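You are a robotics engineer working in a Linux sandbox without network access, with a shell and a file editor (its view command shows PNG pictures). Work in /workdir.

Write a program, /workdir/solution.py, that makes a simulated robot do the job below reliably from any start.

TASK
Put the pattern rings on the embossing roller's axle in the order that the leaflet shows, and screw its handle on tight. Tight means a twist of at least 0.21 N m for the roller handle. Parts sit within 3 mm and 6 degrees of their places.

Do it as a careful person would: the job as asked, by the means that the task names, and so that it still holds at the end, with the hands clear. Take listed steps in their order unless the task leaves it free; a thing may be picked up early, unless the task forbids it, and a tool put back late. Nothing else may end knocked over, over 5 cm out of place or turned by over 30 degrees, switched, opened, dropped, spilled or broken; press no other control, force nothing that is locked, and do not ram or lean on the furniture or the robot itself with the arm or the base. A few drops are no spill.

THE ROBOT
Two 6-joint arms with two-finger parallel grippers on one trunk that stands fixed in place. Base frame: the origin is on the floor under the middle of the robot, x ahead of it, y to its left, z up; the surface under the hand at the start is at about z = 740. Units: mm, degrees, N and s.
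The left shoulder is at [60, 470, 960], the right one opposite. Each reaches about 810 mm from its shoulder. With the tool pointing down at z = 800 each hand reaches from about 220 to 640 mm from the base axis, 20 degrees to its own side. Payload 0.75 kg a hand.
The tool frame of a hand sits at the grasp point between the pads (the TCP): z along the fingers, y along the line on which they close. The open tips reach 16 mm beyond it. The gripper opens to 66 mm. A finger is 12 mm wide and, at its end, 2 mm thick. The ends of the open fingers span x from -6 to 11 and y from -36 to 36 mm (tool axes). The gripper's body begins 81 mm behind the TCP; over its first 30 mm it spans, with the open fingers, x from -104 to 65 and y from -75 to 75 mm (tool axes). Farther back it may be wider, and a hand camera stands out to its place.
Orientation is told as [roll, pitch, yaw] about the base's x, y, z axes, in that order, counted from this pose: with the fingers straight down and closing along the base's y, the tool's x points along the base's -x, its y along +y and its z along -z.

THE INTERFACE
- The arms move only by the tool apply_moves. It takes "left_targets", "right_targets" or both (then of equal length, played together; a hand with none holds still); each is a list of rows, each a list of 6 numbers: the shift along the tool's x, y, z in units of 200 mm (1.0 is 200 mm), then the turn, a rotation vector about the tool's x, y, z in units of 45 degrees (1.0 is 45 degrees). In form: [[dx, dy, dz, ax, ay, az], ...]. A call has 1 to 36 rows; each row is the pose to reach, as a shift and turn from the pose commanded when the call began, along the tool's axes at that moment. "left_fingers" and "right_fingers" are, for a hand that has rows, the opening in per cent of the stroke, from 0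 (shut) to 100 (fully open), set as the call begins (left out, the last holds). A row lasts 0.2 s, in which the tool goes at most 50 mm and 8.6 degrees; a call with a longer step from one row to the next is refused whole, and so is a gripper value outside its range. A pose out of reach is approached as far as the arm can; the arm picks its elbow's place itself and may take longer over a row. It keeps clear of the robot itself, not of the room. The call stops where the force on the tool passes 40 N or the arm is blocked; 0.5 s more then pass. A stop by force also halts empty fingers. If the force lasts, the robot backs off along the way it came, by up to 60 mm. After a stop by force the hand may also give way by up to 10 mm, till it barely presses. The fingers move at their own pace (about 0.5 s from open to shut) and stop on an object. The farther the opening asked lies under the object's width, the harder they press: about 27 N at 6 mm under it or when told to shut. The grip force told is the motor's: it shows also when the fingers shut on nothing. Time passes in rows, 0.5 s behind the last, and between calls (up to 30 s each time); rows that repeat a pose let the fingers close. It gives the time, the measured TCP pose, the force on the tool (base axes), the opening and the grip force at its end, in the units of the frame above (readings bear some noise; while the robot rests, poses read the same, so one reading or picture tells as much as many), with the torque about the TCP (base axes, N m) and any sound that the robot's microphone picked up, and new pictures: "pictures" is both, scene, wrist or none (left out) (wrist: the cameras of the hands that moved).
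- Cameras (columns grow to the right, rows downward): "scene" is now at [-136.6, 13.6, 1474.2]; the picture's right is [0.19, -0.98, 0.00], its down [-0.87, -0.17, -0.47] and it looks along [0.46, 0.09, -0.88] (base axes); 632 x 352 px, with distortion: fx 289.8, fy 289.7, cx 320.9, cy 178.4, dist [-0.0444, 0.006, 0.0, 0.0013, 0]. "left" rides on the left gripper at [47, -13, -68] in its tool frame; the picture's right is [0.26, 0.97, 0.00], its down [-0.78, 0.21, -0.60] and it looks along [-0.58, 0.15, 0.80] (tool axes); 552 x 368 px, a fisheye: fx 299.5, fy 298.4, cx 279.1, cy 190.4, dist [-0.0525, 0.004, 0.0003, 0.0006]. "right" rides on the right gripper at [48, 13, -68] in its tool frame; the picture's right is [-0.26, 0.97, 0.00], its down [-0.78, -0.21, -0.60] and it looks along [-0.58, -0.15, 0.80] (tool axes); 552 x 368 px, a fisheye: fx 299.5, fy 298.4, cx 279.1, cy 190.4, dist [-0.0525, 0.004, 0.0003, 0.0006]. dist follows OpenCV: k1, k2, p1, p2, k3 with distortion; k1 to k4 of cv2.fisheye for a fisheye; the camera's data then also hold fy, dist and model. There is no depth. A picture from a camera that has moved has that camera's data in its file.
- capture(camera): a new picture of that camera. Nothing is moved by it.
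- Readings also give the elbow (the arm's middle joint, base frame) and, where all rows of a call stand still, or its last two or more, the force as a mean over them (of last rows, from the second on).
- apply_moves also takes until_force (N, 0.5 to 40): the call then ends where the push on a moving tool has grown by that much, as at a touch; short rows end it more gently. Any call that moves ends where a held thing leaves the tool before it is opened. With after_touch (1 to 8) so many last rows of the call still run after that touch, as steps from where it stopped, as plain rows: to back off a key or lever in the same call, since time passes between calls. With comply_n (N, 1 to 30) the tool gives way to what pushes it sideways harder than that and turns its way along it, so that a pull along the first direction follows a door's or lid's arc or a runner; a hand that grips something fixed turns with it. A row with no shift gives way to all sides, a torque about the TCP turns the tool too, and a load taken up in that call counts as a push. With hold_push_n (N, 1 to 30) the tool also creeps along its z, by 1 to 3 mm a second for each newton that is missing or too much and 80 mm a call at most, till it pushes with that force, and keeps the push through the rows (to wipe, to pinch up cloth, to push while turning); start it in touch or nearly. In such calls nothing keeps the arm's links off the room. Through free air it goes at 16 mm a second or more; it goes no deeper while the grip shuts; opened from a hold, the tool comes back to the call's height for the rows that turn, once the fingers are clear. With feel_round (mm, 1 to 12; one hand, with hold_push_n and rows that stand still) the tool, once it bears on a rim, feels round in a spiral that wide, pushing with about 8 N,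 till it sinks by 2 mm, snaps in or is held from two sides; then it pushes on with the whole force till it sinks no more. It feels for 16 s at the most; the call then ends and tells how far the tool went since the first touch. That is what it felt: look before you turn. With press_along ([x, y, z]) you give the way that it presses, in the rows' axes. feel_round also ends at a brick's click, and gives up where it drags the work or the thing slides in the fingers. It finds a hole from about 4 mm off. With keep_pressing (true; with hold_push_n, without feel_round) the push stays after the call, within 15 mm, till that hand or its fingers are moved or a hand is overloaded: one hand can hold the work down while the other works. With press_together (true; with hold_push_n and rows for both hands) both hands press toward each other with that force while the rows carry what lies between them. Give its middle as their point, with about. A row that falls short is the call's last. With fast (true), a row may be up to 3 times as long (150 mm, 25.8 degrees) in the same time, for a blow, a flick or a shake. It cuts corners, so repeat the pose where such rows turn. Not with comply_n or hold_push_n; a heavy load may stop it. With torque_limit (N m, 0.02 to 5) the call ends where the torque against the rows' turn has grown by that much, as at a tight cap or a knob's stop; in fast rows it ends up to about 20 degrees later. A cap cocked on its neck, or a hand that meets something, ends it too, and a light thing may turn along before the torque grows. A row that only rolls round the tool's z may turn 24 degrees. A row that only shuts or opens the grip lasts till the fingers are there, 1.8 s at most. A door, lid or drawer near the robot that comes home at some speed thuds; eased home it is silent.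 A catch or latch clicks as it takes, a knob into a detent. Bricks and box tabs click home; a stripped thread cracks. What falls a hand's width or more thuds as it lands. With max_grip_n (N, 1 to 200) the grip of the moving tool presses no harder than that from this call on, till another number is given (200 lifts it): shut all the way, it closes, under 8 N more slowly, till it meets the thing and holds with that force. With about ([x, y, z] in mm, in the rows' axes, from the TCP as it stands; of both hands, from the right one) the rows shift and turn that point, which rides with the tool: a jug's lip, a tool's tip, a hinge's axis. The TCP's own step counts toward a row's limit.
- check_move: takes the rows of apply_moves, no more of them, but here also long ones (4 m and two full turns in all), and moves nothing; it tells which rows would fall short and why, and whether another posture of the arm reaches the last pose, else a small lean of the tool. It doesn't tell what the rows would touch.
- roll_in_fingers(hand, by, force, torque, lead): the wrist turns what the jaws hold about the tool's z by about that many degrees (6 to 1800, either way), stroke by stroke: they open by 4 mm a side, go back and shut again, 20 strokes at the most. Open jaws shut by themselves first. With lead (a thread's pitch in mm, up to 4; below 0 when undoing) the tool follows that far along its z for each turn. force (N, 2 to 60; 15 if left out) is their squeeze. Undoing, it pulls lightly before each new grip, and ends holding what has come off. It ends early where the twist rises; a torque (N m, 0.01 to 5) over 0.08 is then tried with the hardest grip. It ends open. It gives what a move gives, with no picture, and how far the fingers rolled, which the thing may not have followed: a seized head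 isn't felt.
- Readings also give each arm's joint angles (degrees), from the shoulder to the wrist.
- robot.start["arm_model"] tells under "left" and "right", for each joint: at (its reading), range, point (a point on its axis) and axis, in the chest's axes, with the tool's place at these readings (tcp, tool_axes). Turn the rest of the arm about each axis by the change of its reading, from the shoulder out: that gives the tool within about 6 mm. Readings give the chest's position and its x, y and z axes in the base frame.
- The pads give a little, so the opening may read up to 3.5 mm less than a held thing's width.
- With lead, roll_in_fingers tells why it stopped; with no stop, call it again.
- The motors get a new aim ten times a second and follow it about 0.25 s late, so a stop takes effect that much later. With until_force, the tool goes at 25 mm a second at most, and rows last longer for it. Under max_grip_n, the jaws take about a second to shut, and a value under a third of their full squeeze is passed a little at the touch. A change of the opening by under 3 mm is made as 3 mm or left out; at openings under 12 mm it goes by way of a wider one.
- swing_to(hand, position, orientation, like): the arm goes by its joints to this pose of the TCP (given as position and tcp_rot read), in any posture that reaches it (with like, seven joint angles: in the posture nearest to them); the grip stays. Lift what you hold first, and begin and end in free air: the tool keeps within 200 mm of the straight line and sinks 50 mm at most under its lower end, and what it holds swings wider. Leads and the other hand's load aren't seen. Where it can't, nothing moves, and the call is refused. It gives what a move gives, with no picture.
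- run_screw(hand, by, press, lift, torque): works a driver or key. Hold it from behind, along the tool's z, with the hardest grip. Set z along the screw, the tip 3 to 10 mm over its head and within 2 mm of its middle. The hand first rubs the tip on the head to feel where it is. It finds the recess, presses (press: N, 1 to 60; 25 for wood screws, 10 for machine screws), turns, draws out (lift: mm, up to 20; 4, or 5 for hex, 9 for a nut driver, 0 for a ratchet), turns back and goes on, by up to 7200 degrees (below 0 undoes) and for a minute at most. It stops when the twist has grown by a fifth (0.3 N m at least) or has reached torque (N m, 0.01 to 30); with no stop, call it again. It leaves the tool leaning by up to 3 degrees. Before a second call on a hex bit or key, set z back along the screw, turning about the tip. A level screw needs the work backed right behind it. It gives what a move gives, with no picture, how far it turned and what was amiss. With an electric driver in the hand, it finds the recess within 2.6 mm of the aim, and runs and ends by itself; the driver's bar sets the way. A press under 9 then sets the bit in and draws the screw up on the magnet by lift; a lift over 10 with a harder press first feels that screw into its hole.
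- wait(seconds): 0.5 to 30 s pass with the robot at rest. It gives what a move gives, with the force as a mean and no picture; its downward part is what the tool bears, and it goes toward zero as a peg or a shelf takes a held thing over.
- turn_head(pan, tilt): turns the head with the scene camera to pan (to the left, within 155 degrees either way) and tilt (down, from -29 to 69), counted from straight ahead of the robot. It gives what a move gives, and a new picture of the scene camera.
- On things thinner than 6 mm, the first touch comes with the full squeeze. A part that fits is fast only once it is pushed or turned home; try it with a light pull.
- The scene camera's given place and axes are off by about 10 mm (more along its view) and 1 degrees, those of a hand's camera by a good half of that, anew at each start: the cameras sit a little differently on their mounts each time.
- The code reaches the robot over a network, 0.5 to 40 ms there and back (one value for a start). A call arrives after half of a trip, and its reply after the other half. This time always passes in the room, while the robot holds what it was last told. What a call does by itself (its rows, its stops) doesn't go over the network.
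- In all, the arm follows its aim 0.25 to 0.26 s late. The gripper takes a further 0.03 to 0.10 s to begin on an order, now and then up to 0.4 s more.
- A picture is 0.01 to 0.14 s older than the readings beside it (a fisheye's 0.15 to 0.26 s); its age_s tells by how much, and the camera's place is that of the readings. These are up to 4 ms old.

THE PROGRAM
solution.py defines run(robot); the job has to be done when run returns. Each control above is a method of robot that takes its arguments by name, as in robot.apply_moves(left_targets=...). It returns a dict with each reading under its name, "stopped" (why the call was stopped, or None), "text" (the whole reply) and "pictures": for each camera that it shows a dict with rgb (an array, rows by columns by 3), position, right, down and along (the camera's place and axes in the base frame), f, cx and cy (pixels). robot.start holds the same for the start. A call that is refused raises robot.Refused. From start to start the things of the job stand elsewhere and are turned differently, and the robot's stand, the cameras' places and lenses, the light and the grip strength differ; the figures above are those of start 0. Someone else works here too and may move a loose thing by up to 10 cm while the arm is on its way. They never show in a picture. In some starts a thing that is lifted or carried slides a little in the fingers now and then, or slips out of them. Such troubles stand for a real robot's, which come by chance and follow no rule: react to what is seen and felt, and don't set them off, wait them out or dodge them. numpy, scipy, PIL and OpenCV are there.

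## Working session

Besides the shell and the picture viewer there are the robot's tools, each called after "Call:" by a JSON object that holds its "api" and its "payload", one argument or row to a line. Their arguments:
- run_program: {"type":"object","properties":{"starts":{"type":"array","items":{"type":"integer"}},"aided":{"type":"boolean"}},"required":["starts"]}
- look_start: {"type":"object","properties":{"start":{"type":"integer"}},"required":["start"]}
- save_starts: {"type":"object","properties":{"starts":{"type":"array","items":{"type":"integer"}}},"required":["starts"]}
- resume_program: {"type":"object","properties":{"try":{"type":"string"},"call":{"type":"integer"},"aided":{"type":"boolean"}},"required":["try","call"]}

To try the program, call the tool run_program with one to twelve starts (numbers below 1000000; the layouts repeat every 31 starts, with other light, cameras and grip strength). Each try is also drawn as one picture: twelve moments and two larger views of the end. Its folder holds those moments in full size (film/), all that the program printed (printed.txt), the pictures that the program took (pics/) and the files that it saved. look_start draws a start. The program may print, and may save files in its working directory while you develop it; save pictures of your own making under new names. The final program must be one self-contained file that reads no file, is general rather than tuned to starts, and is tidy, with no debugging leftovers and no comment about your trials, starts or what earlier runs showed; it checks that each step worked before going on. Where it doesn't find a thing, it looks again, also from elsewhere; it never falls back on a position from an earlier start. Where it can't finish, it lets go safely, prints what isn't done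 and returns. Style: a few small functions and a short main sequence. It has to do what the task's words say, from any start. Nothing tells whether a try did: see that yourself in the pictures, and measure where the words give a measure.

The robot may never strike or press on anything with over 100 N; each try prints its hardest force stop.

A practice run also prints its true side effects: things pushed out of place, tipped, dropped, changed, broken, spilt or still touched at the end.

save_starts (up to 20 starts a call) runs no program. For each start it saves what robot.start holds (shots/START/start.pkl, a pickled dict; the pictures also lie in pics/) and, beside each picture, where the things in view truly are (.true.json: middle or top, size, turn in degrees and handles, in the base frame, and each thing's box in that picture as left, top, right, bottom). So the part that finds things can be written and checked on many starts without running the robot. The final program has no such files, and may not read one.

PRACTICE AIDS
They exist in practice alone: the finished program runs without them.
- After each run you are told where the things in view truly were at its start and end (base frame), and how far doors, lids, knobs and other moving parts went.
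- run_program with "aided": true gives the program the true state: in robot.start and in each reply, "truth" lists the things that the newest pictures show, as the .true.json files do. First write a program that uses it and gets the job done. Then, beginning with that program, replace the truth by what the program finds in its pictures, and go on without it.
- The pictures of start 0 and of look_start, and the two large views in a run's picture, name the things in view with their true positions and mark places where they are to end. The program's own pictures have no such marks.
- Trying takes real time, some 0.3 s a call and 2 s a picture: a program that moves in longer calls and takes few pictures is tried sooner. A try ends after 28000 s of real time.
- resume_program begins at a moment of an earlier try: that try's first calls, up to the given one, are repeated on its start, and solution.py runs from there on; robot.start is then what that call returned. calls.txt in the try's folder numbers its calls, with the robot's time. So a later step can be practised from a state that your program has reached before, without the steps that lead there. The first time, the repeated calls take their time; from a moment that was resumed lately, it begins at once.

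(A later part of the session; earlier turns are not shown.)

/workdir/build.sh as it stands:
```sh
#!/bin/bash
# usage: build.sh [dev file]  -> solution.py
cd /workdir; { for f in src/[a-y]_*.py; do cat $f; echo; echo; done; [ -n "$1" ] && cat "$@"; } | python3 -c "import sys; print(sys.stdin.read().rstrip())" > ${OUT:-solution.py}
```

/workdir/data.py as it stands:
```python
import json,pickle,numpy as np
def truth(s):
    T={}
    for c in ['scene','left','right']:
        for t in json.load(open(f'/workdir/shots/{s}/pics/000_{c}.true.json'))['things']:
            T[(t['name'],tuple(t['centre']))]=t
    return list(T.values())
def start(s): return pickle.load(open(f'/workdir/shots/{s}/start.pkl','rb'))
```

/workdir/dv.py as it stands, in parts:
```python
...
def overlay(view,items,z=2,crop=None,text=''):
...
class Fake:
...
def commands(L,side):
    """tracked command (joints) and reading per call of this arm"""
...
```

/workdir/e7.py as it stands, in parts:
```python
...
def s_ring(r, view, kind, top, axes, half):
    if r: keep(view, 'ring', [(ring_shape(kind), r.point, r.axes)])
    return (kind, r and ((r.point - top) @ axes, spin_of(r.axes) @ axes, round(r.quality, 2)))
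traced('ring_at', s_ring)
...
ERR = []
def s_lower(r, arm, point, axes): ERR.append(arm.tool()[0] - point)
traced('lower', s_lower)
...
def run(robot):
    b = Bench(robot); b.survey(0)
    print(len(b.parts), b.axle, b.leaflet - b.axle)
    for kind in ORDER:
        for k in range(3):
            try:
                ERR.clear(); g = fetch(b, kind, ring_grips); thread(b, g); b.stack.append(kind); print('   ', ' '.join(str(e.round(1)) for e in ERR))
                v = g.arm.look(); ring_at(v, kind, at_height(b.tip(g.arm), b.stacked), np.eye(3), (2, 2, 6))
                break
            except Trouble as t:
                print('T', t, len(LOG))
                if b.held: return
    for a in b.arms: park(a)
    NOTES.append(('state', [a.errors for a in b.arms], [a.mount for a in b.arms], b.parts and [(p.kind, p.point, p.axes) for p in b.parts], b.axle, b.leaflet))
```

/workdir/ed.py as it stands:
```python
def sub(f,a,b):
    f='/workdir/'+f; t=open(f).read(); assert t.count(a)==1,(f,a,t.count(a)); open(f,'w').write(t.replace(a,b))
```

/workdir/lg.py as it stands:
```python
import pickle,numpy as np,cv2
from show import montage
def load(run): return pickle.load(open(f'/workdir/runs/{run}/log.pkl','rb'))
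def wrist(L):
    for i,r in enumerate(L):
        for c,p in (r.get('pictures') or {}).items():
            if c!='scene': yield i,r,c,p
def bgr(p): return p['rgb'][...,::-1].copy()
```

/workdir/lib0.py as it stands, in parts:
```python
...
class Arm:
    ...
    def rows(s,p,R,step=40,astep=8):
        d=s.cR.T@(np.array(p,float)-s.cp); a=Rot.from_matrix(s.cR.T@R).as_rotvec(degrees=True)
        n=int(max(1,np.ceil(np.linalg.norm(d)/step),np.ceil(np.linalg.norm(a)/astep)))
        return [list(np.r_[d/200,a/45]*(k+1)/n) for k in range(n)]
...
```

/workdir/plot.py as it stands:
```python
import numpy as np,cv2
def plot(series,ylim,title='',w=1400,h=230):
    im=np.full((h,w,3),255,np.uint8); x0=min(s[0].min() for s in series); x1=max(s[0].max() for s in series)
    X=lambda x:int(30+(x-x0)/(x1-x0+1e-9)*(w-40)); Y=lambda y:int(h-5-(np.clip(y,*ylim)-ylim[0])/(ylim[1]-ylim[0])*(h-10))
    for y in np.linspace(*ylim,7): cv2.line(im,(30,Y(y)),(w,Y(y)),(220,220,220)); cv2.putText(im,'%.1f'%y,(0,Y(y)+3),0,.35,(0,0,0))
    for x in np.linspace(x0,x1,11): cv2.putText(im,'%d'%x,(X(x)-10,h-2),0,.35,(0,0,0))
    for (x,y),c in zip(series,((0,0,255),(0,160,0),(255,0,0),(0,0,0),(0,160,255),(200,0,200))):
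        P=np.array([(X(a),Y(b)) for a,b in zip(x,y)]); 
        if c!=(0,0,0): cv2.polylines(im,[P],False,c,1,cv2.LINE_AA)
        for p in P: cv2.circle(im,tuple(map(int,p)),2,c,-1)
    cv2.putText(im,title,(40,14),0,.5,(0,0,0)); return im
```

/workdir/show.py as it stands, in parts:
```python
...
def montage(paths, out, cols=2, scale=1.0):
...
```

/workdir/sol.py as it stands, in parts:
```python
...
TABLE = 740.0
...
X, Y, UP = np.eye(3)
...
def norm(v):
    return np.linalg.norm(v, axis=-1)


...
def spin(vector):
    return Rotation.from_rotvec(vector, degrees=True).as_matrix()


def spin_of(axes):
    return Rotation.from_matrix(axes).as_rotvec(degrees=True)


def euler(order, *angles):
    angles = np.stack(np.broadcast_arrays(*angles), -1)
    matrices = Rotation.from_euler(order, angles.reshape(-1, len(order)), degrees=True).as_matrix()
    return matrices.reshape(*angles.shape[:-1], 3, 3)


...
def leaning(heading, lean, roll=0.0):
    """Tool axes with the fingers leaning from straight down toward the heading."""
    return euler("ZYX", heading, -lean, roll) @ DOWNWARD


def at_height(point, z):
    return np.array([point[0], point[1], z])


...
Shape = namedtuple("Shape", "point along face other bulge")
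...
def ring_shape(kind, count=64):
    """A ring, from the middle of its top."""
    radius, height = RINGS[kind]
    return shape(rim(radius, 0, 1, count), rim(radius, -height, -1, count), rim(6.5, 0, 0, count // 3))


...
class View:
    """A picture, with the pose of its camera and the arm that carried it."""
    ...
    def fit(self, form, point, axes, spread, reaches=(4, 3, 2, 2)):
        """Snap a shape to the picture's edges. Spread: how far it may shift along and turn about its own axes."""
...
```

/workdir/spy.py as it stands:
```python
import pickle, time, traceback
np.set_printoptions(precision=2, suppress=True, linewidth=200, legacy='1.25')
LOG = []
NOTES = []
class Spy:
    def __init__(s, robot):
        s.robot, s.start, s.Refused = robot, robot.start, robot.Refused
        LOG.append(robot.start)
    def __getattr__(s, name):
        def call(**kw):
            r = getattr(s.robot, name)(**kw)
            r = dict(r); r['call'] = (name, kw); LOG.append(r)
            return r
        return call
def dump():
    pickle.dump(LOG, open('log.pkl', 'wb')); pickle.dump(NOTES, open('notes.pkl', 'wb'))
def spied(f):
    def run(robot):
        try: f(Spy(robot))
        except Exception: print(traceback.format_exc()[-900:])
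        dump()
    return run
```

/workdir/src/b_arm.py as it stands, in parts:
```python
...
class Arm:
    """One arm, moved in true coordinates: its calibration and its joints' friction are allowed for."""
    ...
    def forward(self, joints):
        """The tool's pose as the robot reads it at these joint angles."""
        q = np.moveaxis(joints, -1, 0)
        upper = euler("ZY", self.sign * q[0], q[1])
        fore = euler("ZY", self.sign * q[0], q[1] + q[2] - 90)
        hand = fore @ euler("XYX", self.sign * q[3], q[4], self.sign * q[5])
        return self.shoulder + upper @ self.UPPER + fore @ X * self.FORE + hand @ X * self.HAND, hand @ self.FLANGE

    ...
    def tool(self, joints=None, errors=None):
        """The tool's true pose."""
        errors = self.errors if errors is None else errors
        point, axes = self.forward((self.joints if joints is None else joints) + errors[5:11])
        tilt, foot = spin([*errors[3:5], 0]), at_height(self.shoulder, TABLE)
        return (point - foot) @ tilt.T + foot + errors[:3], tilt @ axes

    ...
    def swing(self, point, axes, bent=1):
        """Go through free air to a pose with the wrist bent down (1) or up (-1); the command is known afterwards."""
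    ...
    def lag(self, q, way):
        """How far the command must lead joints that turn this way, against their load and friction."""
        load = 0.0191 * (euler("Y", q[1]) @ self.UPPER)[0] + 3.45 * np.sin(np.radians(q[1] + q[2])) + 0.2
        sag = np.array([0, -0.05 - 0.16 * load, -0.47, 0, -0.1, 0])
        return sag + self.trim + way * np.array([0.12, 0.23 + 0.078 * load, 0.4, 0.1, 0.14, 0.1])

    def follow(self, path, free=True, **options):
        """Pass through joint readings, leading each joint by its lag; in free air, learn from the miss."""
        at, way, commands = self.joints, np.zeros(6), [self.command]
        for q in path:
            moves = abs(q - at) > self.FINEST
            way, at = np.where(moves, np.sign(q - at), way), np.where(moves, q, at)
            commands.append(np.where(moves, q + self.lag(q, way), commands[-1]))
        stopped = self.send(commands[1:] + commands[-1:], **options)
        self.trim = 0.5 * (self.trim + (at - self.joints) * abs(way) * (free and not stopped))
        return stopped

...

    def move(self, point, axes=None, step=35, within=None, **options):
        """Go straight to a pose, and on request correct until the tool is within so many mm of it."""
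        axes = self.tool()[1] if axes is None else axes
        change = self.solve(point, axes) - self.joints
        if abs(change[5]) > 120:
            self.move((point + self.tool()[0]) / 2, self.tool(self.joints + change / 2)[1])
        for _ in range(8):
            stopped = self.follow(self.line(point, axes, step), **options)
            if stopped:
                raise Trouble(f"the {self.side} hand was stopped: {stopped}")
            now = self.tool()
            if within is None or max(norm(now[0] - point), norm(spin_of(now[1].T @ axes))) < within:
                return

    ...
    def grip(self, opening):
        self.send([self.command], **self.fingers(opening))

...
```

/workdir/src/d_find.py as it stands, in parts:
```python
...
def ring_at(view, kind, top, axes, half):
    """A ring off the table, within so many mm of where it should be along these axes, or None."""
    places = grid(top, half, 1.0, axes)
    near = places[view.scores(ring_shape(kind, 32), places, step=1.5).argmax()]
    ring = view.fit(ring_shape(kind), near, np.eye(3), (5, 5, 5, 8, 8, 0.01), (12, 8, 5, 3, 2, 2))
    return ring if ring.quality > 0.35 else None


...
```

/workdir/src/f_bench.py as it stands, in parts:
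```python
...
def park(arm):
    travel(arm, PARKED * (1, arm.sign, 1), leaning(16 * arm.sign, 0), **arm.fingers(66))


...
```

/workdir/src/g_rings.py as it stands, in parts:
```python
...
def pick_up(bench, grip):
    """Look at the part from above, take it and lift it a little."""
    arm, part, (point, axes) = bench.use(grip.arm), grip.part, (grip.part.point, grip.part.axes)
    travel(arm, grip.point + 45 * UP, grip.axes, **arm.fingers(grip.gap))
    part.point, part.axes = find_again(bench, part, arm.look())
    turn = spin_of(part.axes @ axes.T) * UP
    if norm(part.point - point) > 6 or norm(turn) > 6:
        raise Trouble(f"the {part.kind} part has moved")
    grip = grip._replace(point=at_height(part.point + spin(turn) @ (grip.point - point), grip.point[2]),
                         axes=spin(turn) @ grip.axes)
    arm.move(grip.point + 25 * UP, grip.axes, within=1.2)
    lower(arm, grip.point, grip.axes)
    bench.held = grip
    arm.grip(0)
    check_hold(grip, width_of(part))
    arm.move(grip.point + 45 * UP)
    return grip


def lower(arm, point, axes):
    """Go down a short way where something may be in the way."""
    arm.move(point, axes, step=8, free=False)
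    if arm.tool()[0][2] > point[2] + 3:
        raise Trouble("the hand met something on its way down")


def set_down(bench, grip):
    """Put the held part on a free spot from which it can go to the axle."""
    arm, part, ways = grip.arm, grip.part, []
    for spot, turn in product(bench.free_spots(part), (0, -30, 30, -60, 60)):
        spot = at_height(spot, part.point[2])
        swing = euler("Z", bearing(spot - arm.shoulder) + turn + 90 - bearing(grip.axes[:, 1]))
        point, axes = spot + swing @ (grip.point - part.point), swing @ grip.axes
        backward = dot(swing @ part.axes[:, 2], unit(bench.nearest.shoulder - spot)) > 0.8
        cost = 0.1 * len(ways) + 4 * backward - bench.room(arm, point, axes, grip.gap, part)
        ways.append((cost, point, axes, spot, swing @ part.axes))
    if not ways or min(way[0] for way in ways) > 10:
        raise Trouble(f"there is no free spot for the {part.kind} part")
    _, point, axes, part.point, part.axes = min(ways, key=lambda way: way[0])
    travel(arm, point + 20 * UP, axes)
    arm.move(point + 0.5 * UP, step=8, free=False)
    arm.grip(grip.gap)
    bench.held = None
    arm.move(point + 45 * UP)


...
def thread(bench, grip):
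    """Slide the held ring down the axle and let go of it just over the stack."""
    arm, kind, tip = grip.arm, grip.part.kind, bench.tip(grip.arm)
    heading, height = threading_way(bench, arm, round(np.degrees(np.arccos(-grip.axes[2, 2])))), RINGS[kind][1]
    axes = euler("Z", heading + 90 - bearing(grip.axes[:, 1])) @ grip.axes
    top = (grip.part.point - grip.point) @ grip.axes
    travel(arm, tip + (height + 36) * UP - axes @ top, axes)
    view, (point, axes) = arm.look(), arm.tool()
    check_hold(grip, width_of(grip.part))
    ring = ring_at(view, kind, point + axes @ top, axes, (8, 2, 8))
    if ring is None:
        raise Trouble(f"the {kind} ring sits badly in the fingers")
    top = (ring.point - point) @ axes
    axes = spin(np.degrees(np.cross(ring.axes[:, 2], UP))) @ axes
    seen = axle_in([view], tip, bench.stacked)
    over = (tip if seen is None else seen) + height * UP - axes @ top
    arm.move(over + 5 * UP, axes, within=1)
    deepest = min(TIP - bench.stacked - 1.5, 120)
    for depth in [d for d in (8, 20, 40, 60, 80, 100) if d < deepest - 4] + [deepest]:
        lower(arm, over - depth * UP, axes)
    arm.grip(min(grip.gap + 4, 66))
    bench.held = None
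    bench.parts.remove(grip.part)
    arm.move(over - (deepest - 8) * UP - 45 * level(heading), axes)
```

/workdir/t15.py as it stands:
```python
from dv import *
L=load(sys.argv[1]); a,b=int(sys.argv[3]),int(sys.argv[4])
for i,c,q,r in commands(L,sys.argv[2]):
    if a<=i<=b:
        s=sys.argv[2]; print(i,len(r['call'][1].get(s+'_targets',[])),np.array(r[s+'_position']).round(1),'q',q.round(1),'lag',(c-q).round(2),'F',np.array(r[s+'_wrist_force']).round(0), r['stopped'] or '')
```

```bash
cd /workdir && OUT=sol.py ./build.sh && python3 t15.py 012_start6 left 41 56 | cut -c1-170;  python3 t15.py 012_start6 left 143 156 | cut -c1-170
cat > vn.py <<'E'
from dv import *
def notes(run): return pickle.load(open(f'runs/{run}/notes.pkl','rb'))
def draw(L,n,z=1.3,w=200,h=150):
    name,i,side,place,axes,items=n; v=View(L[i]['pictures'][side],place,axes)
    return overlay(v,[(Shape(*f),p,a) for f,p,a in items],z,(items[0][1],w,h),f'{name} {i}')
if __name__=='__main__':
    run=sys.argv[1]; L=load(run); N=[n for n in notes(run) if n[0] in sys.argv[2].split(',')]
    if len(sys.argv)>3: N=[n for n in N if int(sys.argv[3])<=n[1]<=int(sys.argv[4])]
    montage([draw(L,n) for n in N[:12]],'v/a.png',4,1)
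E
python3 vn.py 012_start6 ring,axle 50 200
```

```text
41 9 [543.5  -1.4 810.7] q [ 38.3  59.4  48.3  30.   45.1 -52.5] lag [ 0.27 -0.4  -0.96  0.31 -0.45  0.04] F [-8.  8.  2.] 
42 1 [543.5  -1.4 810.8] q [ 38.3  59.3  48.3  30.   45.1 -52.5] lag [ 0.27 -0.39 -0.96  0.31 -0.46  0.03] F [-8.  6.  2.] 
43 2 [544.   -2.1 790.2] q [ 38.3  61.7  47.7  31.   43.7 -53.8] lag [ 0.27 -0.65 -0.33  0.3  -0.96 -0.03] F [-9.  7.  3.] 
44 2 [544.3  -2.3 791.2] q [ 38.4  61.1  48.9  31.1  42.3 -53.9] lag [ 0.13 -2.04 -0.68  0.19  0.18 -0.01] F [13. -9. -4.] 
45 2 [543.4  -3.3 790.8] q [ 38.4  61.5  48.1  31.3  43.2 -54.1] lag [-0.16 -0.36 -0.92 -0.01  0.1   0.18] F [-10.   8.   3.] 
46 2 [543.3  -1.4 788.2] q [ 38.3  61.7  48.1  30.7  43.4 -53.6] lag [-0.15 -0.49  0.15  0.38 -0.55 -0.18] F [ 2. -1.  2.] 
47 5 [545.7  -3.1 768.7] q [ 38.4  63.8  48.1  32.5  40.3 -55.8] lag [-0.19  0.03 -1.21  0.12  0.47  0.14] F [ 2. -1.  2.] 
48 3 [543.2  -1.7 813.1] q [ 38.3  58.6  49.5  30.4  44.  -53. ] lag [-0.12 -1.52 -1.94 -0.23  0.73  0.52] F [12. -9. -4.] 
49 1 [543.1  -1.5 813.4] q [ 38.3  58.6  49.6  30.5  44.  -52.9] lag [-0.1  -1.46 -2.   -0.27  0.69  0.49] F [ 12. -10.  -3.] 
50 2 [541.2  -0.3 789.5] q [ 38.3  60.9  49.4  31.2  43.  -54.1] lag [-0.11  0.59 -2.62 -0.12  0.23  0.46] F [-9.  7.  2.] 
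51 2 [543.2  -1.7 788.8] q [ 38.3  61.5  48.4  31.1  43.1 -53.9] lag [-0.09  0.09 -1.91 -0.3   0.22  0.54] F [-1.  1.  2.] 
52 5 [544.4  -1.4 764.6] q [ 38.3  64.3  47.7  31.9  41.1 -55.3] lag [ 0.13 -0.09 -1.5   0.23 -0.09  0.25] F [-9.  7.  3.] 
53 1 [545.2  -2.2 764.6] q [ 38.4  64.5  47.2  31.8  41.2 -55.1] lag [ 0.1  -0.32 -1.07  0.32 -0.11  0.08] F [-10.   7.   4.] 
54 3 [543.8  -0.5 808.8] q [ 38.4  59.   49.3  29.5  43.9 -52.4] lag [ 0.12 -1.91 -1.01  0.2   0.56  0.09] F [11. -9. -3.] 
55 8 [ 536.1    3.7 1007.2] q [ 38.2  51.1  26.5  22.2  71.9 -38.4] lag [ 0.   -1.77 -1.24  0.1   0.21  0.16] F [10. -8. -0.] 
56 7 [437.1 -39.7 997.5] q [52.9 33.7 59.9  2.5 50.1 -1.8] lag [-0.04 -1.98 -0.62 -0.04  0.32 -0.01] F [ 6. -8.  0.] 
143 2 [436.2 -37.5 974.2] q [52.8 34.1 63.3  2.9 46.9 -2.2] lag [ 0.09 -0.53  0.25 -0.3  -0.57  0.24] F [0. 0. 2.] 
144 2 [437.6 -36.3 969.6] q [52.7 34.5 63.3  2.4 47.  -1.6] lag [-0.23 -0.77  0.25  0.17 -0.84 -0.28] F [-3.  5.  0.] 
145 2 [439.  -35.9 972.6] q [52.4 34.2 63.5  3.2 46.6 -2.3] lag [ 0.01 -2.24  0.01 -0.15 -0.49  0.02] F [  7. -10.   0.] 
146 2 [437.7 -36.9 972.1] q [52.7 34.1 63.7  2.8 46.3 -2.3] lag [ 0.14 -0.43 -1.09 -0.09 -0.24  0.04] F [-4.  5. -1.] 
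147 3 [437.9 -36.6 960.7] q [52.7 34.5 65.3  2.6 44.3 -1.8] lag [-0.2  -0.26 -0.31  0.55 -0.22 -0.46] F [ 0. -0.  2.] 
148 3 [438.  -35.4 949.1] q [52.6 34.9 66.9  2.7 42.5 -1.9] lag [-0.12 -0.09 -0.45  0.44 -0.27 -0.51] F [ 0. -2.  3.] 
149 5 [438.6 -35.6 928.6] q [52.6 36.  69.   2.9 39.2 -2.2] lag [-0.08 -0.18 -0.43  0.23 -0.07 -0.23] F [ 1. -3.  2.] 
150 5 [438.4 -36.1 907.9] q [52.7 37.4 70.4  2.9 36.5 -2.1] lag [ 0.09 -0.36 -0.15  0.22 -0.34 -0.3 ] F [0. 2. 2.] 
151 5 [438.1 -35.7 887.6] q [52.7 38.7 72.3  3.1 33.1 -2.2] lag [ 0.07 -0.2  -0.61  0.27  0.16 -0.4 ] F [-0. -1.  3.] 
152 5 [437.9 -34.9 868.1] q [52.6 40.1 73.7  3.6 30.3 -3. ] lag [-0.08 -0.02 -0.86 -0.33  0.21  0.31] F [ 1. -1.  3.] 
153 3 [439.2 -37.1 860.9] q [52.6 41.1 73.7  4.  28.9 -3.4] lag [ 0.17 -0.04 -1.16 -0.64  0.22  0.69] F [-1.  2.  2.] 
```

View /workdir/v/a.png

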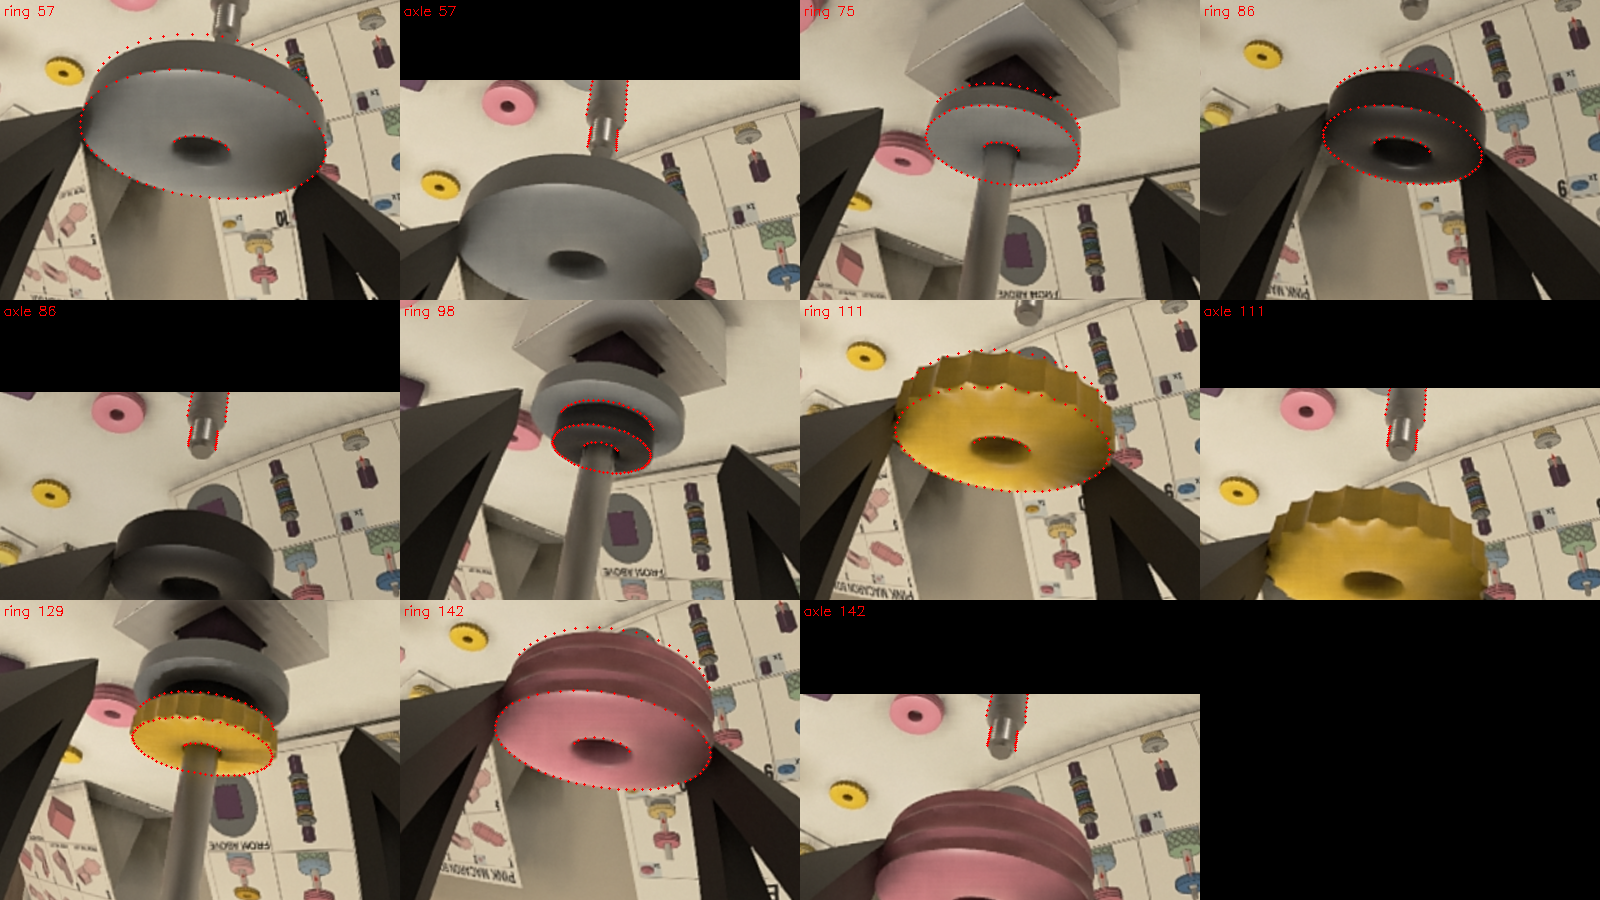

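```bash
cd /workdir && cat > e8.py <<'E'
@spied
def run(robot):
    arm = Arm(robot, 'left'); p = np.array([400, 60, 1030.]); R = leaning(-50, 35)
    park(arm); arm.swing(p, R)
    def rel(d, n=1, hold=0):
        d = np.array(d, float); rows = [list(np.r_[R.T @ d * (k + 1) / n / 200, 0, 0, 0]) for k in range(n)]
        return robot.apply_moves(left_targets=rows + rows[-1:] * hold)
    d = np.array([-2.4, -0.6, -3]); rel(d * 4, 3)
    for k in range(14): rel(d)
    rel(-d * 20, 4); rel(d * 4, 3)
    for k in range(14): rel(d, 4)
    rel(-d * 18, 4); rel(d * 4, 3)
    for k in range(14): rel(d, 1, 8)
    rel(-d * 18, 4); rel(d * 4, 3)
    for k in range(14): rel(d); robot.wait(seconds=2)
    rel(-d * 14, 4)
    for k in range(12): rel(-d * 10, 3, 1); rel(d * 10, 3, 1)
E
./build.sh spy.py e8.py
```

```text
(no output)
```

Call:
{"api": "run_program", "payload": {
  "starts": [6],
  "aided": true
}}

```text
start 6: the program ran to its end; ended at 151 s after 104 calls; force stops 0; side effects: none; picture: runs/013_start6/film.png
truly, at the start (base frame, mm): guide ring middle [540.0, -6.0, 744.0], turned 102.0 degrees; spacer ring middle [362.0, -27.0, 745.0], turned 48.0 degrees; fluted ring middle [369.0, 211.0, 744.0], turned -149.0 degrees; ribbed ring middle [484.0, -192.0, 747.0], turned -92.0 degrees; beaded ring middle [502.0, 180.0, 745.0], turned -138.0 degrees; quilted ring middle [460.0, 79.0, 751.0], turned 123.0 degrees; beaded ring middle [285.0, -216.0, 745.0], turned -99.0 degrees; ribbed ring middle [341.0, -109.0, 747.0], turned -130.0 degrees; fluted ring middle [518.0, -355.0, 744.0], turned 150.0 degrees; spacer ring middle [281.0, 161.0, 745.0], turned -58.0 degrees; guide ring middle [494.0, -109.0, 744.0], turned 35.0 degrees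; roller handle middle [386.0, -226.0, 754.0], turned 17.0 degrees; roller axle middle [440.0, -40.0, 845.0], turned -90.0 degrees; pink macaron box inner wall middle [362.0, -438.0, 741.0], turned to 0.0 degrees (shut 90.0, open 0.0); short pillar middle [396.0, 410.0, 796.0], turned -90.0 degrees; sugar rose middle [292.0, 410.0, 781.0], turned -90.0 degrees
truly, at the end (base frame, mm): guide ring middle [540.0, -6.0, 744.0], turned 102.0 degrees; spacer ring middle [362.0, -27.0, 745.0], turned 48.0 degrees; fluted ring middle [369.0, 211.0, 744.0], turned -149.0 degrees; ribbed ring middle [484.0, -192.0, 747.0], turned -92.0 degrees; beaded ring middle [502.0, 180.0, 745.0], turned -138.0 degrees; quilted ring middle [460.0, 79.0, 751.0], turned 123.0 degrees; beaded ring middle [285.0, -216.0, 745.0], turned -99.0 degrees; ribbed ring middle [341.0, -109.0, 747.0], turned -130.0 degrees; fluted ring middle [518.0, -355.0, 744.0], turned 150.0 degrees; spacer ring middle [281.0, 161.0, 745.0], turned -58.0 degrees; guide ring middle [494.0, -109.0, 744.0], turned 35.0 degrees; roller handle middle [386.0, -226.0, 754.0], turned 17.0 degrees; roller axle middle [440.0, -40.0, 845.0], turned -90.0 degrees; leaflet middle [694.0, -26.0, 873.0], turned -90.0 degrees; pink macaron box inner wall middle [362.0, -438.0, 741.0], turned to 0.0 degrees (shut 90.0, open 0.0); pink macaron box wall top middle [362.0, -465.0, 741.0], turned to -0.0 degrees (shut 90.0, open 0.0)
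truly, parts that move: pink macaron box inner wall turns from 90 (shut) to 0 (open) degrees: 0 at the start, 0 to 0 on the way, 0 at the end; pink macaron box wall top turns from 90 (shut) to 0 (open) degrees: -0 at the start, -0 to -0 on the way, -0 at the end
```

```bash
cd /workdir && cat > t19.py <<'E'
from dv import *
from plot import plot
L=load('013_start6'); arm=Arm(Fake(L[0]),'left'); C=commands(L,'left')
I=np.array([c[0] for c in C]); lag=np.array([c[1]-c[2] for c in C]); E=np.array([arm.forward(c[2])[0]-arm.forward(c[1])[0] for c in C])
E=E@euler('Z',-50)
cv2.imwrite('v/a.png',np.vstack([plot([(I,lag[:,k]) for k in (0,1,2)],(-2.4,1.2),'lag q1 red q2 green q3 blue',h=300),plot([(I,lag[:,k]) for k in (3,4,5)],(-1.5,1.5),'wrist'),plot([(I,E[:,k]) for k in range(3)],(-12,6),'radial, lateral, z',h=300)]))
E
python3 t19.py
```

```text
(no output)
```

View /workdir/v/a.png

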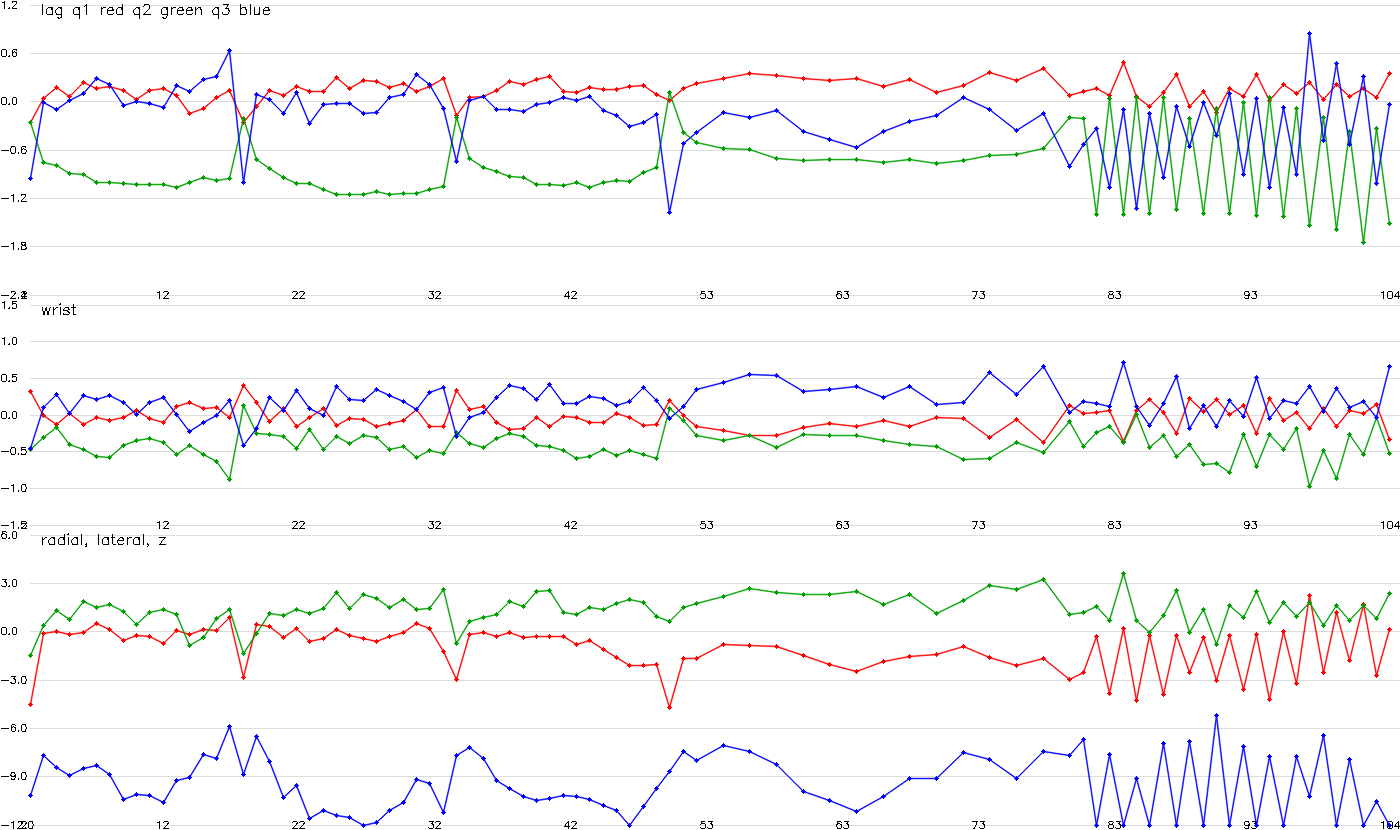

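```bash
cd /workdir && python3 - <<'E'
from ed import sub
f='src/b_arm.py'
sub(f,'''    def follow(self, path, free=True, **options):
        """Pass through joint readings, leading each joint by its lag; in free air, learn from the miss."""
''','''    def follow(self, path, **options):
        """Pass through joint readings, leading each joint by its lag. The miss is made up for in the next move."""
        self.trim *= 0.85 * np.exp(-norm(self.forward(path[-1])[0] - self.told[0]) / 80)
''')
sub(f,'''        self.trim = 0.5 * (self.trim + (at - self.joints) * abs(way) * (free and not stopped))
''','''        if not stopped:
            self.trim += 0.85 * np.clip(at - self.joints, -0.6, 0.6) * abs(way)
''')
sub(f,'step=35, within=None, **options):','step=35, within=None, tries=8, **options):')
sub(f,'for _ in range(8):','for _ in range(tries):')
f='src/g_rings.py'
sub(f,'''    grip = grip._replace(point=at_height(part.point + spin(turn) @ (grip.point - point), grip.point[2]),
                         axes=spin(turn) @ grip.axes)
    arm.move(grip.point + 25 * UP, grip.axes, within=1.2)
    lower(arm, grip.point, grip.axes)
    bench.held = grip
    arm.grip(0)
''','''    point, axes = at_height(part.point + spin(turn) @ (grip.point - point), grip.point[2]), spin(turn) @ grip.axes
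    arm.move(point + (part.point[2] - TABLE + 8) * UP, axes, within=2)
    lower(arm, point, axes, 1.5)
    arm.grip(0)
    bench.held = grip = grip._replace(point=arm.tool()[0], axes=arm.tool()[1])
''')
sub(f,'''def lower(arm, point, axes):
    """Go down a short way where something may be in the way."""
    arm.move(point, axes, step=8, free=False)
''','''def lower(arm, point, axes, within=2.5):
    """Go down a short way where something may be in the way."""
    arm.move(point, axes, step=8, within=within, tries=3)
''')
sub(f,'''    arm.move(point + 0.5 * UP, step=8, free=False)
''','''    arm.move(point + 0.5 * UP, step=8, within=2, tries=2)
''')
sub(f,'''    ring = ring_at(view, kind, point + axes @ top, axes, (8, 2, 8))''','''    ring = ring_at(view, kind, point + axes @ top, euler("Z", heading), (10, 2, 8))''')
sub('src/d_find.py','''    ring = view.fit(ring_shape(kind), near, np.eye(3), (5, 5, 5, 8, 8, 0.01), (12, 8, 5, 3, 2, 2))''','''    ring = view.fit(ring_shape(kind), near, axes, (*np.array(half) / 3, 8, 8, 0.01), (12, 8, 5, 3, 2, 2))''')
sub('e7.py','def s_lower(r, arm, point, axes):','def s_lower(r, arm, point, axes, w=0):')
sub('e7.py','(2, 2, 6))','(0.5, 0.5, 25))')
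sub('e7.py','spin_of(r.axes) @ axes, round','r.axes[:2, 2] * 57, round')
sub('e7.py',"print('   ', ' '.join(str(e.round(1)) for e in ERR))","print('   ', ' '.join(str(e.round(1)) for e in ERR[:3]))")
E
./build.sh spy.py e7.py
```

```text
(no output)
```

Call:
{"api": "run_program", "payload": {
  "starts": [6],
  "aided": true
}}

```text
start 6: the program ran to its end; ended at 430 s after 249 calls; force stops 0; side effects: none; picture: runs/014_start6/film.png
truly, at the start (base frame, mm): guide ring middle [540.0, -6.0, 744.0], turned 102.0 degrees; spacer ring middle [362.0, -27.0, 745.0], turned 48.0 degrees; fluted ring middle [369.0, 211.0, 744.0], turned -149.0 degrees; ribbed ring middle [484.0, -192.0, 747.0], turned -92.0 degrees; beaded ring middle [502.0, 180.0, 745.0], turned -138.0 degrees; quilted ring middle [460.0, 79.0, 751.0], turned 123.0 degrees; beaded ring middle [285.0, -216.0, 745.0], turned -99.0 degrees; ribbed ring middle [341.0, -109.0, 747.0], turned -130.0 degrees; fluted ring middle [518.0, -355.0, 744.0], turned 150.0 degrees; spacer ring middle [281.0, 161.0, 745.0], turned -58.0 degrees; guide ring middle [494.0, -109.0, 744.0], turned 35.0 degrees; roller handle middle [386.0, -226.0, 754.0], turned 17.0 degrees; roller axle middle [440.0, -40.0, 845.0], turned -90.0 degrees; pink macaron box inner wall middle [362.0, -438.0, 741.0], turned to 0.0 degrees (shut 90.0, open 0.0); short pillar middle [396.0, 410.0, 796.0], turned -90.0 degrees; sugar rose middle [292.0, 410.0, 781.0], turned -90.0 degrees
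truly, at the end (base frame, mm): guide ring middle [540.0, -6.0, 744.0], turned 102.0 degrees; fluted ring middle [440.0, -39.0, 825.0], turned -131.0 degrees; ribbed ring middle [484.0, -192.0, 747.0], turned -92.0 degrees; beaded ring middle [440.0, -40.0, 850.0], turned -129.0 degrees; quilted ring middle [440.0, -40.0, 866.0], turned 129.0 degrees; beaded ring middle [285.0, -216.0, 745.0], turned -99.0 degrees; ribbed ring middle [440.0, -40.0, 837.0], turned -119.0 degrees; fluted ring middle [518.0, -355.0, 744.0], turned 150.0 degrees; spacer ring middle [281.0, 161.0, 745.0], turned -58.0 degrees; guide ring middle [440.0, -40.0, 806.0], turned 12.0 degrees; roller handle middle [386.0, -226.0, 754.0], turned 17.0 degrees; heart topper middle [344.0, 435.0, 796.0], turned -90.0 degrees; sugar rose middle [292.0, 410.0, 781.0], turned -90.0 degrees; sugar rose middle [292.0, 460.0, 781.0], turned -90.0 degrees; short pillar middle [396.0, 410.0, 796.0], turned -90.0 degrees; short pillar middle [396.0, 460.0, 796.0], turned -90.0 degrees
truly, parts that move: pink macaron box inner wall turns from 90 (shut) to 0 (open) degrees: 0 at the start, 0 to 0 on the way, 0 at the end; pink macaron box wall top turns from 90 (shut) to 0 (open) degrees: -0 at the start, -0 to -0 on the way, -0 at the end; pink macaron box right front ear turns from 90 (shut) to 0 (open) degrees: -0 at the start, -0 to -0 on the way, -0 at the end; pink macaron box front wall turns from 90 (shut) to 0 (open) degrees: -0 at the start, -0 to -0 on the way, -0 at the end
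, 0.61))
[99-108] pick_up ('yellow', 'left', True, -7.6, 'lean', 35, 'shift', array([-1.02,  1.76]), 'w', 47.9)
[111-111] ring_at ('yellow', (array([ 1.99,  0.04, -0.52]), array([-0.26,  1.15]), 0.55))
[111-111] axle_in (1, array([0.01, 0.01]))
    [-0.4  0.2  0.2] [ 0.  -1.4  0.2] [0.1 0.1 0.9]
[127-127] ring_at ('yellow', (array([-0.03, -0.07,  0.16]), array([-0.09,  0.05]), 0.55))
[127-135] pick_up ('pink', 'left', True, -8.9, 'lean', 35, 'shift', array([1.  , 0.82]), 'w', 46.8)
[138-138] ring_at ('pink', (array([ 2.77,  1.57, -0.46]), array([-0.7 ,  0.79]), 0.61))
[138-138] axle_in (1, array([-0.06, -0.06]))
    [ 0.4 -0.8  1.1] [ 1.3  0.5 -0.2] [ 1.8 -0.7  0.4]
[151-151] ring_at ('pink', (array([ 0.02, -0.04, -0.18]), array([-0.16, -0.11]), 0.59))
[151-159] pick_up ('blue', 'left', True, -7.8, 'lean', 35, 'shift', array([ 1.63, -0.01]), 'w', 47.5)
[162-162] ring_at ('blue', (array([ 2.79,  2.4 , -0.42]), array([-0.06, -0.02]), 0.68))
[162-162] axle_in (1, array([-0.1 , -0.11]))
    [ 0.4 -0.6  0.5] [-0.8 -0.1 -0.4] [-0.3  0.2  0.2]
[173-173] ring_at ('blue', (array([ 0.11, -0.01,  0.74]), array([ 0.88, -1.  ]), 0.49))
[173-181] pick_up ('green', 'left', True, -8.5, 'lean', 35, 'shift', array([2.46, 0.31]), 'w', 46.8)
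[184-184] ring_at ('green', (array([1.31, 2.76, 0.15]), array([-0.55,  0.74]), 0.53))
[184-184] axle_in (1, array([0.05, 0.05]))
    [ 1.1 -0.9 -0.2] [-0.3 -0.7  0.7] [ 0.1 -0.3  1.4]
[196-196] ring_at ('green', (array([ 0.06, -0.02,  0.01]), array([-0.36,  1.33]), 0.5))
T the hand met something on its way down 212
T the blue part is not where it was 214
^^^^^^^^^^^
  File "solution.py", line 661, in travel
    arm.move(point, axes, **options)
    ~~~~~~~~^^^^^^^^^^^^^^^^^^^^^^^^
  File "solution.py", line 214, in move
    stopped = self.follow(self.line(point, axes, step), **options)
  File "solution.py", line 193, in follow
    stopped = self.send(commands[1:] + commands[-1:], **options)
  File "solution.py", line 172, in send
    self.read(self.robot.apply_moves(**{self.side + "_targets": targets.tolist()}, **options))
              ~~~~~~~~~~~~~~~~~~~~~~^^^^^^^^^^^^^^^^^^^^^^^^^^^^^^^^^^^^^^^^^^^^^^^^^^^^^^^^^
  File "solution.py", line 942, in call
    r = getattr(s.robot, name)(**kw)
           ~~~~~~~~~~~~^^
Refused: row 1 steps farther than a row can; nothing moved
```

```bash
cd /workdir && OUT=sol.py ./build.sh && python3 t15.py 014_start6 right 196 260 | cut -c1-150; python3 t15.py 014_start6 left 196 260 | cut -c1-150 | head -20
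```

```text
198 9 [ 275.9 -209.8 1002.7] q [ 63.3 -19.2 128.3 -31.5  47.   60.4] lag [ 0.2   0.13  0.2  -0.81 -0.66  0.7 ] F [0. 0. 3.] 
199 10 [ 270.3 -211.5  804.8] q [ 63.4  10.9 144.2 -94.6  21.2 133.3] lag [ 0.15  0.78 -0.04 -1.69  0.64  1.87] F [-0.  1.  3.] 
200 1 [ 270.3 -211.5  804.5] q [ 63.4  11.  144.2 -94.4  21.3 133.1] lag [ 0.1   0.69 -0.   -1.8   0.55  2.08] F [1. 1. 2.] 
201 3 [ 270.3 -211.7  804.4] q [ 63.4  11.  144.3 -94.7  21.3 133.3] lag [  0.54   7.36  -0.82 -15.14   2.5   17.25] F [0. 2. 2.] 
202 3 [ 268.9 -214.1  803.8] q [ 63.5  10.8 144.5 -93.5  21.4 132.3] lag [  0.59   7.66  -1.05 -16.5    2.52  18.35] F [-1. -2.  3.] 
203 3 [ 269.1 -213.5  802. ] q [ 63.5  11.3 144.4 -94.6  21.4 133.4] lag [  0.65   7.29  -1.07 -15.5    2.64  17.39] F [-1. -2.  3.] 
204 2 [ 269.2 -213.4  802. ] q [ 63.5  11.3 144.4 -94.5  21.4 133.2] lag [  0.67   7.34  -1.05 -15.74   2.68  17.7 ] F [-0. -3.  1.] 
205 2 [ 269.2 -213.4  802. ] q [ 63.5  11.3 144.4 -94.5  21.4 133.2] lag [  0.68   7.38  -1.04 -15.79   2.73  17.74] F [-1. -2.  1.] 
206 2 [ 269.  -213.7  801.8] q [ 63.5  11.3 144.4 -94.   21.5 132.9] lag [  0.66   7.39  -1.01 -16.26   2.73  17.99] F [ 1.  1. -2.] 
207 2 [ 268.9 -213.8  801.8] q [ 63.5  11.3 144.4 -94.   21.5 133. ] lag [  0.64   7.43  -1.02 -16.26   2.74  17.97] F [1. 0. 1.] 
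208 2 [ 268.9 -213.8  801.8] q [ 63.5  11.3 144.4 -94.   21.5 133. ] lag [  0.63   7.44  -1.03 -16.27   2.76  17.98] F [ 1.  0. -0.] 
209 9 [ 267.6 -215.6  802.3] q [ 63.6  10.9 144.7 -93.4  21.4 132.3] lag [  0.55  12.1   -1.79 -24.2    4.3   26.81] F [-2. -3.  2.] 
210 9 [ 270.  -209.8  804.3] q [ 63.5  11.1 143.8 -93.3  21.2 132. ] lag [  0.49  11.85  -1.11 -24.21   4.37  27.08] F [ 0. -1.  3.] 
211 10 [ 268.7 -213.4  804.1] q [ 63.5  10.7 144.4 -93.3  21.2 131.8] lag [  0.55  12.16  -1.55 -24.23   4.34  27.24] F [-2. -2.  2.] 
212 3 [ 267.  -219.7  840.7] q [ 63.2   1.8 144.3 -69.1  22.8 105. ] lag [  0.88  10.47  -0.32 -28.12  -0.03  31.28] F [-0. -0. -5.] 
213 1 [ 267.  -219.6  840.8] q [ 63.2   1.8 144.2 -68.6  22.8 104.6] lag [  0.88  10.47  -0.22 -28.62  -0.09  31.7 ] F [ 1. -0. -5.] 
214 10 [ 269.5 -217.7 1049.6] q [ 62.7 -22.7 121.  -24.7  57.7  50. ] lag [ 0.75  1.68  6.92 -5.29 -8.48  7.81] F [ 0.  0. -4.] 
215 9 [ 308.7 -398.6 1096.7] q [ 15.7 -19.8 103.3   0.3  94.8  -1. ] lag [ 0.59 -1.39  9.32 -0.27 -9.31  1.01] F [-4.  0. -4.] 
218 3 [ 308.  -399.7 1097.1] q [ 15.7 -20.1 103.6   0.1  94.7  -1.1] lag [ 1.09 -2.17 10.1  -0.21 -9.64  1.48] F [5. 1. 3.] 
221 3 [ 308.  -399.6 1098.3] q [ 15.7 -20.2 103.4   0.1  94.7  -1.1] lag [ 1.17 -2.2  10.34 -0.22 -9.78  1.56] F [4. 1. 4.] 
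225 3 [ 307.7 -399.6 1098.3] q [ 15.7 -20.3 103.5   0.2  94.7  -1.1] lag [ 1.27 -2.2  10.34 -0.32 -9.83  1.66] F [4. 1. 3.] 
228 3 [ 305.9 -400.2 1098.9] q [ 15.6 -20.5 103.5   0.2  95.1  -1.1] lag [  1.31  -2.01  10.3   -0.28 -10.2    1.69] F [6. 2. 4.] 
231 3 [ 306.4 -400.2 1098. ] q [ 15.6 -20.6 103.8   0.2  94.6  -1.2] lag [ 1.35 -1.89 10.02 -0.35 -9.75  1.73] F [3. 2. 2.] 
235 26 [ 261.9 -346.9 1080.2] q [ 42.  -45.  129.2 -14.   64.4 -90.6] lag [ 2.31 -0.81  9.58 -3.74 -8.98  6.26] F [1. 2. 2.] 
236 1 [ 261.8 -347.  1080.1] q [ 42.  -45.  129.2 -14.   64.4 -90.6] lag [ 2.32 -0.77  9.54 -3.74 -8.98  6.27] F [2. 3. 3.] 
237 15 [ 221.6  -85.  1079. ] q [ 74.5  15.2  67.8 -15.7 102.6 -10.9] lag [ 0.63 -0.29  8.87  0.06 -8.93  3.91] F [-2. -8. -4.] 
238 1 [ 221.6  -84.9 1079. ] q [ 74.5  15.2  67.8 -15.7 102.6 -10.9] lag [ 0.63 -0.31  8.9   0.06 -8.94  3.91] F [-1. -8. -3.] 
239 16 [ 239.6  -54.7 1103. ] q [ 68.2  18.4  56.8  -3.7 101.7  51.4] lag [  0.31  -3.42  12.    -0.7  -10.57   1.89] F [ 4. 11.  6.] 
240 16 [ 260.9  -25.  1079.4] q [ 62.7  18.6  62.1   7.2  88.  117.9] lag [ 0.33 -2.59 10.34 -0.65 -9.98  0.01] F [ 5. 10.  5.] 
241 1 [ 260.9  -25.1 1079.4] q [ 62.7  18.6  62.1   7.2  88.  117.9] lag [ 0.33 -2.57 10.3  -0.65 -9.97  0.01] F [ 5. 10.  4.] 
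242 12 [ 340.6   15.1 1080.5] q [ 68.   37.1  34.3 -23.3  95.   79.1] lag [  0.59  -4.69  15.43  -1.19 -11.44   5.8 ] F [2. 6. 2.] 
243 1 [ 340.5   15.1 1080.5] q [ 68.   37.   34.3 -23.3  95.   79.2] lag [  0.58  -4.68  15.4   -1.18 -11.43   5.79] F [2. 5. 3.] 
244 13 [ 467.9 -197.  1077.9] q [ 22.2  36.2  38.1  32.4 113.1  42.6] lag [  0.13  -4.69  15.84  -2.17 -11.2   -6.58] F [-12.  -4.  -6.] 
245 1 [ 467.9 -196.9 1078. ] q [ 22.2  36.1  38.2  32.5 113.   42.6] lag [  0.15  -4.63  15.72  -2.24 -11.1   -6.56] F [-11.  -4.  -5.] 
246 20 [ 473.8 -196.5 1127.4] q [ 21.6  42.   16.8  36.6 120.9  46.1] lag [ -13.78  -39.91   74.37   -5.72  -30.94 -113.97] F [-9.  1. -8.] 
247 1 [ 474.9 -196.2 1124.7] q [ 21.5  42.8  15.9  36.9 121.2  46.6] lag [ -13.7   -40.73   75.32   -6.05  -31.21 -114.51] F [-8.  1. -9.] 
248 24 [ 477.3 -197.5 1125. ] q [ 21.3  43.9  13.8  37.2 121.9  48.4] lag [ 42.23 -63.92 114.85 -69.48 -75.53  12.65] F [-0.  4. -4.] 
196 5 [ 411.3   -0.5 1004.3] q [52.6 23.4 75.4  2.9 45.5 -2.6] lag [ 0.32 -1.5  -1.32 -0.21  0.03  0.11] F [ 2. -1. -4.] 
197 16 [ 303.8  395.8 1048.7] q [ 15.  -20.9 113.5   2.5  85.7  -1.9] lag [ 0.1  -0.57 -0.34 -0.35  0.31  0.24] F [ 5. -1.  2.] 
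216 26 [ 261.2  346.  1028.9] q [ 42.1 -44.6 138.4 -15.   55.9 -87.2] lag [-0.16 -0.47  0.12  0.04 -0.56  0.02] F [ 2. -4.  2.] 
217 1 [ 261.2  346.1 1028.8] q [ 41.9 -44.6 138.4 -14.8  55.9 -87.4] lag [-0.   -0.46  0.11 -0.16 -0.51  0.21] F [ 1. -2.  2.] 
219 15 [ 220.1   87.8 1027.9] q [ 73.9  14.8  78.  -13.8  93.8  -8.6] lag [ 0.02  0.02 -1.28  0.1   0.35  0.02] F [-3.  7. -2.] 
220 1 [ 220.1   87.7 1028. ] q [ 73.9  14.7  78.  -13.8  93.7  -8.6] lag [ 0.02  0.07 -1.33  0.08  0.44 -0.  ] F [-2.  8. -3.] 
222 15 [ 241.5   56.8 1030.6] q [67.3 16.7 73.3 -2.4 87.8 52.8] lag [-0.07 -1.62 -0.17 -0.06 -0.13  0.46] F [ 3. -8.  0.] 
223 16 [ 262.8   27.2 1032.5] q [ 61.9  17.9  72.3   8.7  79.2 115.9] lag [-0.08 -1.49 -0.39  0.05  0.01  0.42] F [ 2. -4. -1.] 
224 1 [ 262.8   27.3 1032.6] q [ 61.9  17.9  72.3   8.7  79.2 115.9] lag [-0.07 -1.47 -0.4   0.05 -0.    0.42] F [ 2. -3. -0.] 
226 11 [ 344.   -13.  1038.5] q [ 67.1  33.2  49.  -21.7  84.6  83.4] lag [ 0.33 -0.48 -0.72 -0.51 -0.08  0.07] F [-2.  6. -1.] 
227 1 [ 344.1  -13.1 1038.5] q [ 67.1  33.3  48.9 -21.7  84.6  83.4] lag [ 0.34 -0.52 -0.65 -0.52 -0.11  0.08] F [-2.  5. -2.] 
229 12 [ 467.8  197.9 1032.8] q [ 21.5  33.   53.   32.2 103.1  35.3] lag [-0.07 -0.59 -0.55  0.21  0.2  -0.16] F [-10.   4.  -4.] 
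230 1 [ 467.9  197.9 1033. ] q [ 21.5  33.   52.9  32.2 103.2  35.4] lag [-0.06 -0.62 -0.46  0.21  0.14 -0.19] F [-10.   3.  -4.] 
232 19 [ 407.9  318.6 1062.2] q [  6.9   4.5  90.4  32.9  91.3 -68.7] lag [-0.03 -1.7   0.2   0.19  0.01 -0.23] F [ 8. -1.  1.] 
233 1 [ 407.5  318.7 1062. ] q [  6.9   4.4  90.5  32.9  91.2 -68.8] lag [-0.02 -1.63  0.06  0.19  0.05 -0.19] F [ 7. -1.  1.] 
234 15 [ 303.2  395.  1048.2] q [ 15.3 -21.  113.7   2.4  85.6  -1.7] lag [ 0.06 -0.53 -0.44 -0.23  0.4   0.23] F [ 4. -1.  1.] 
```

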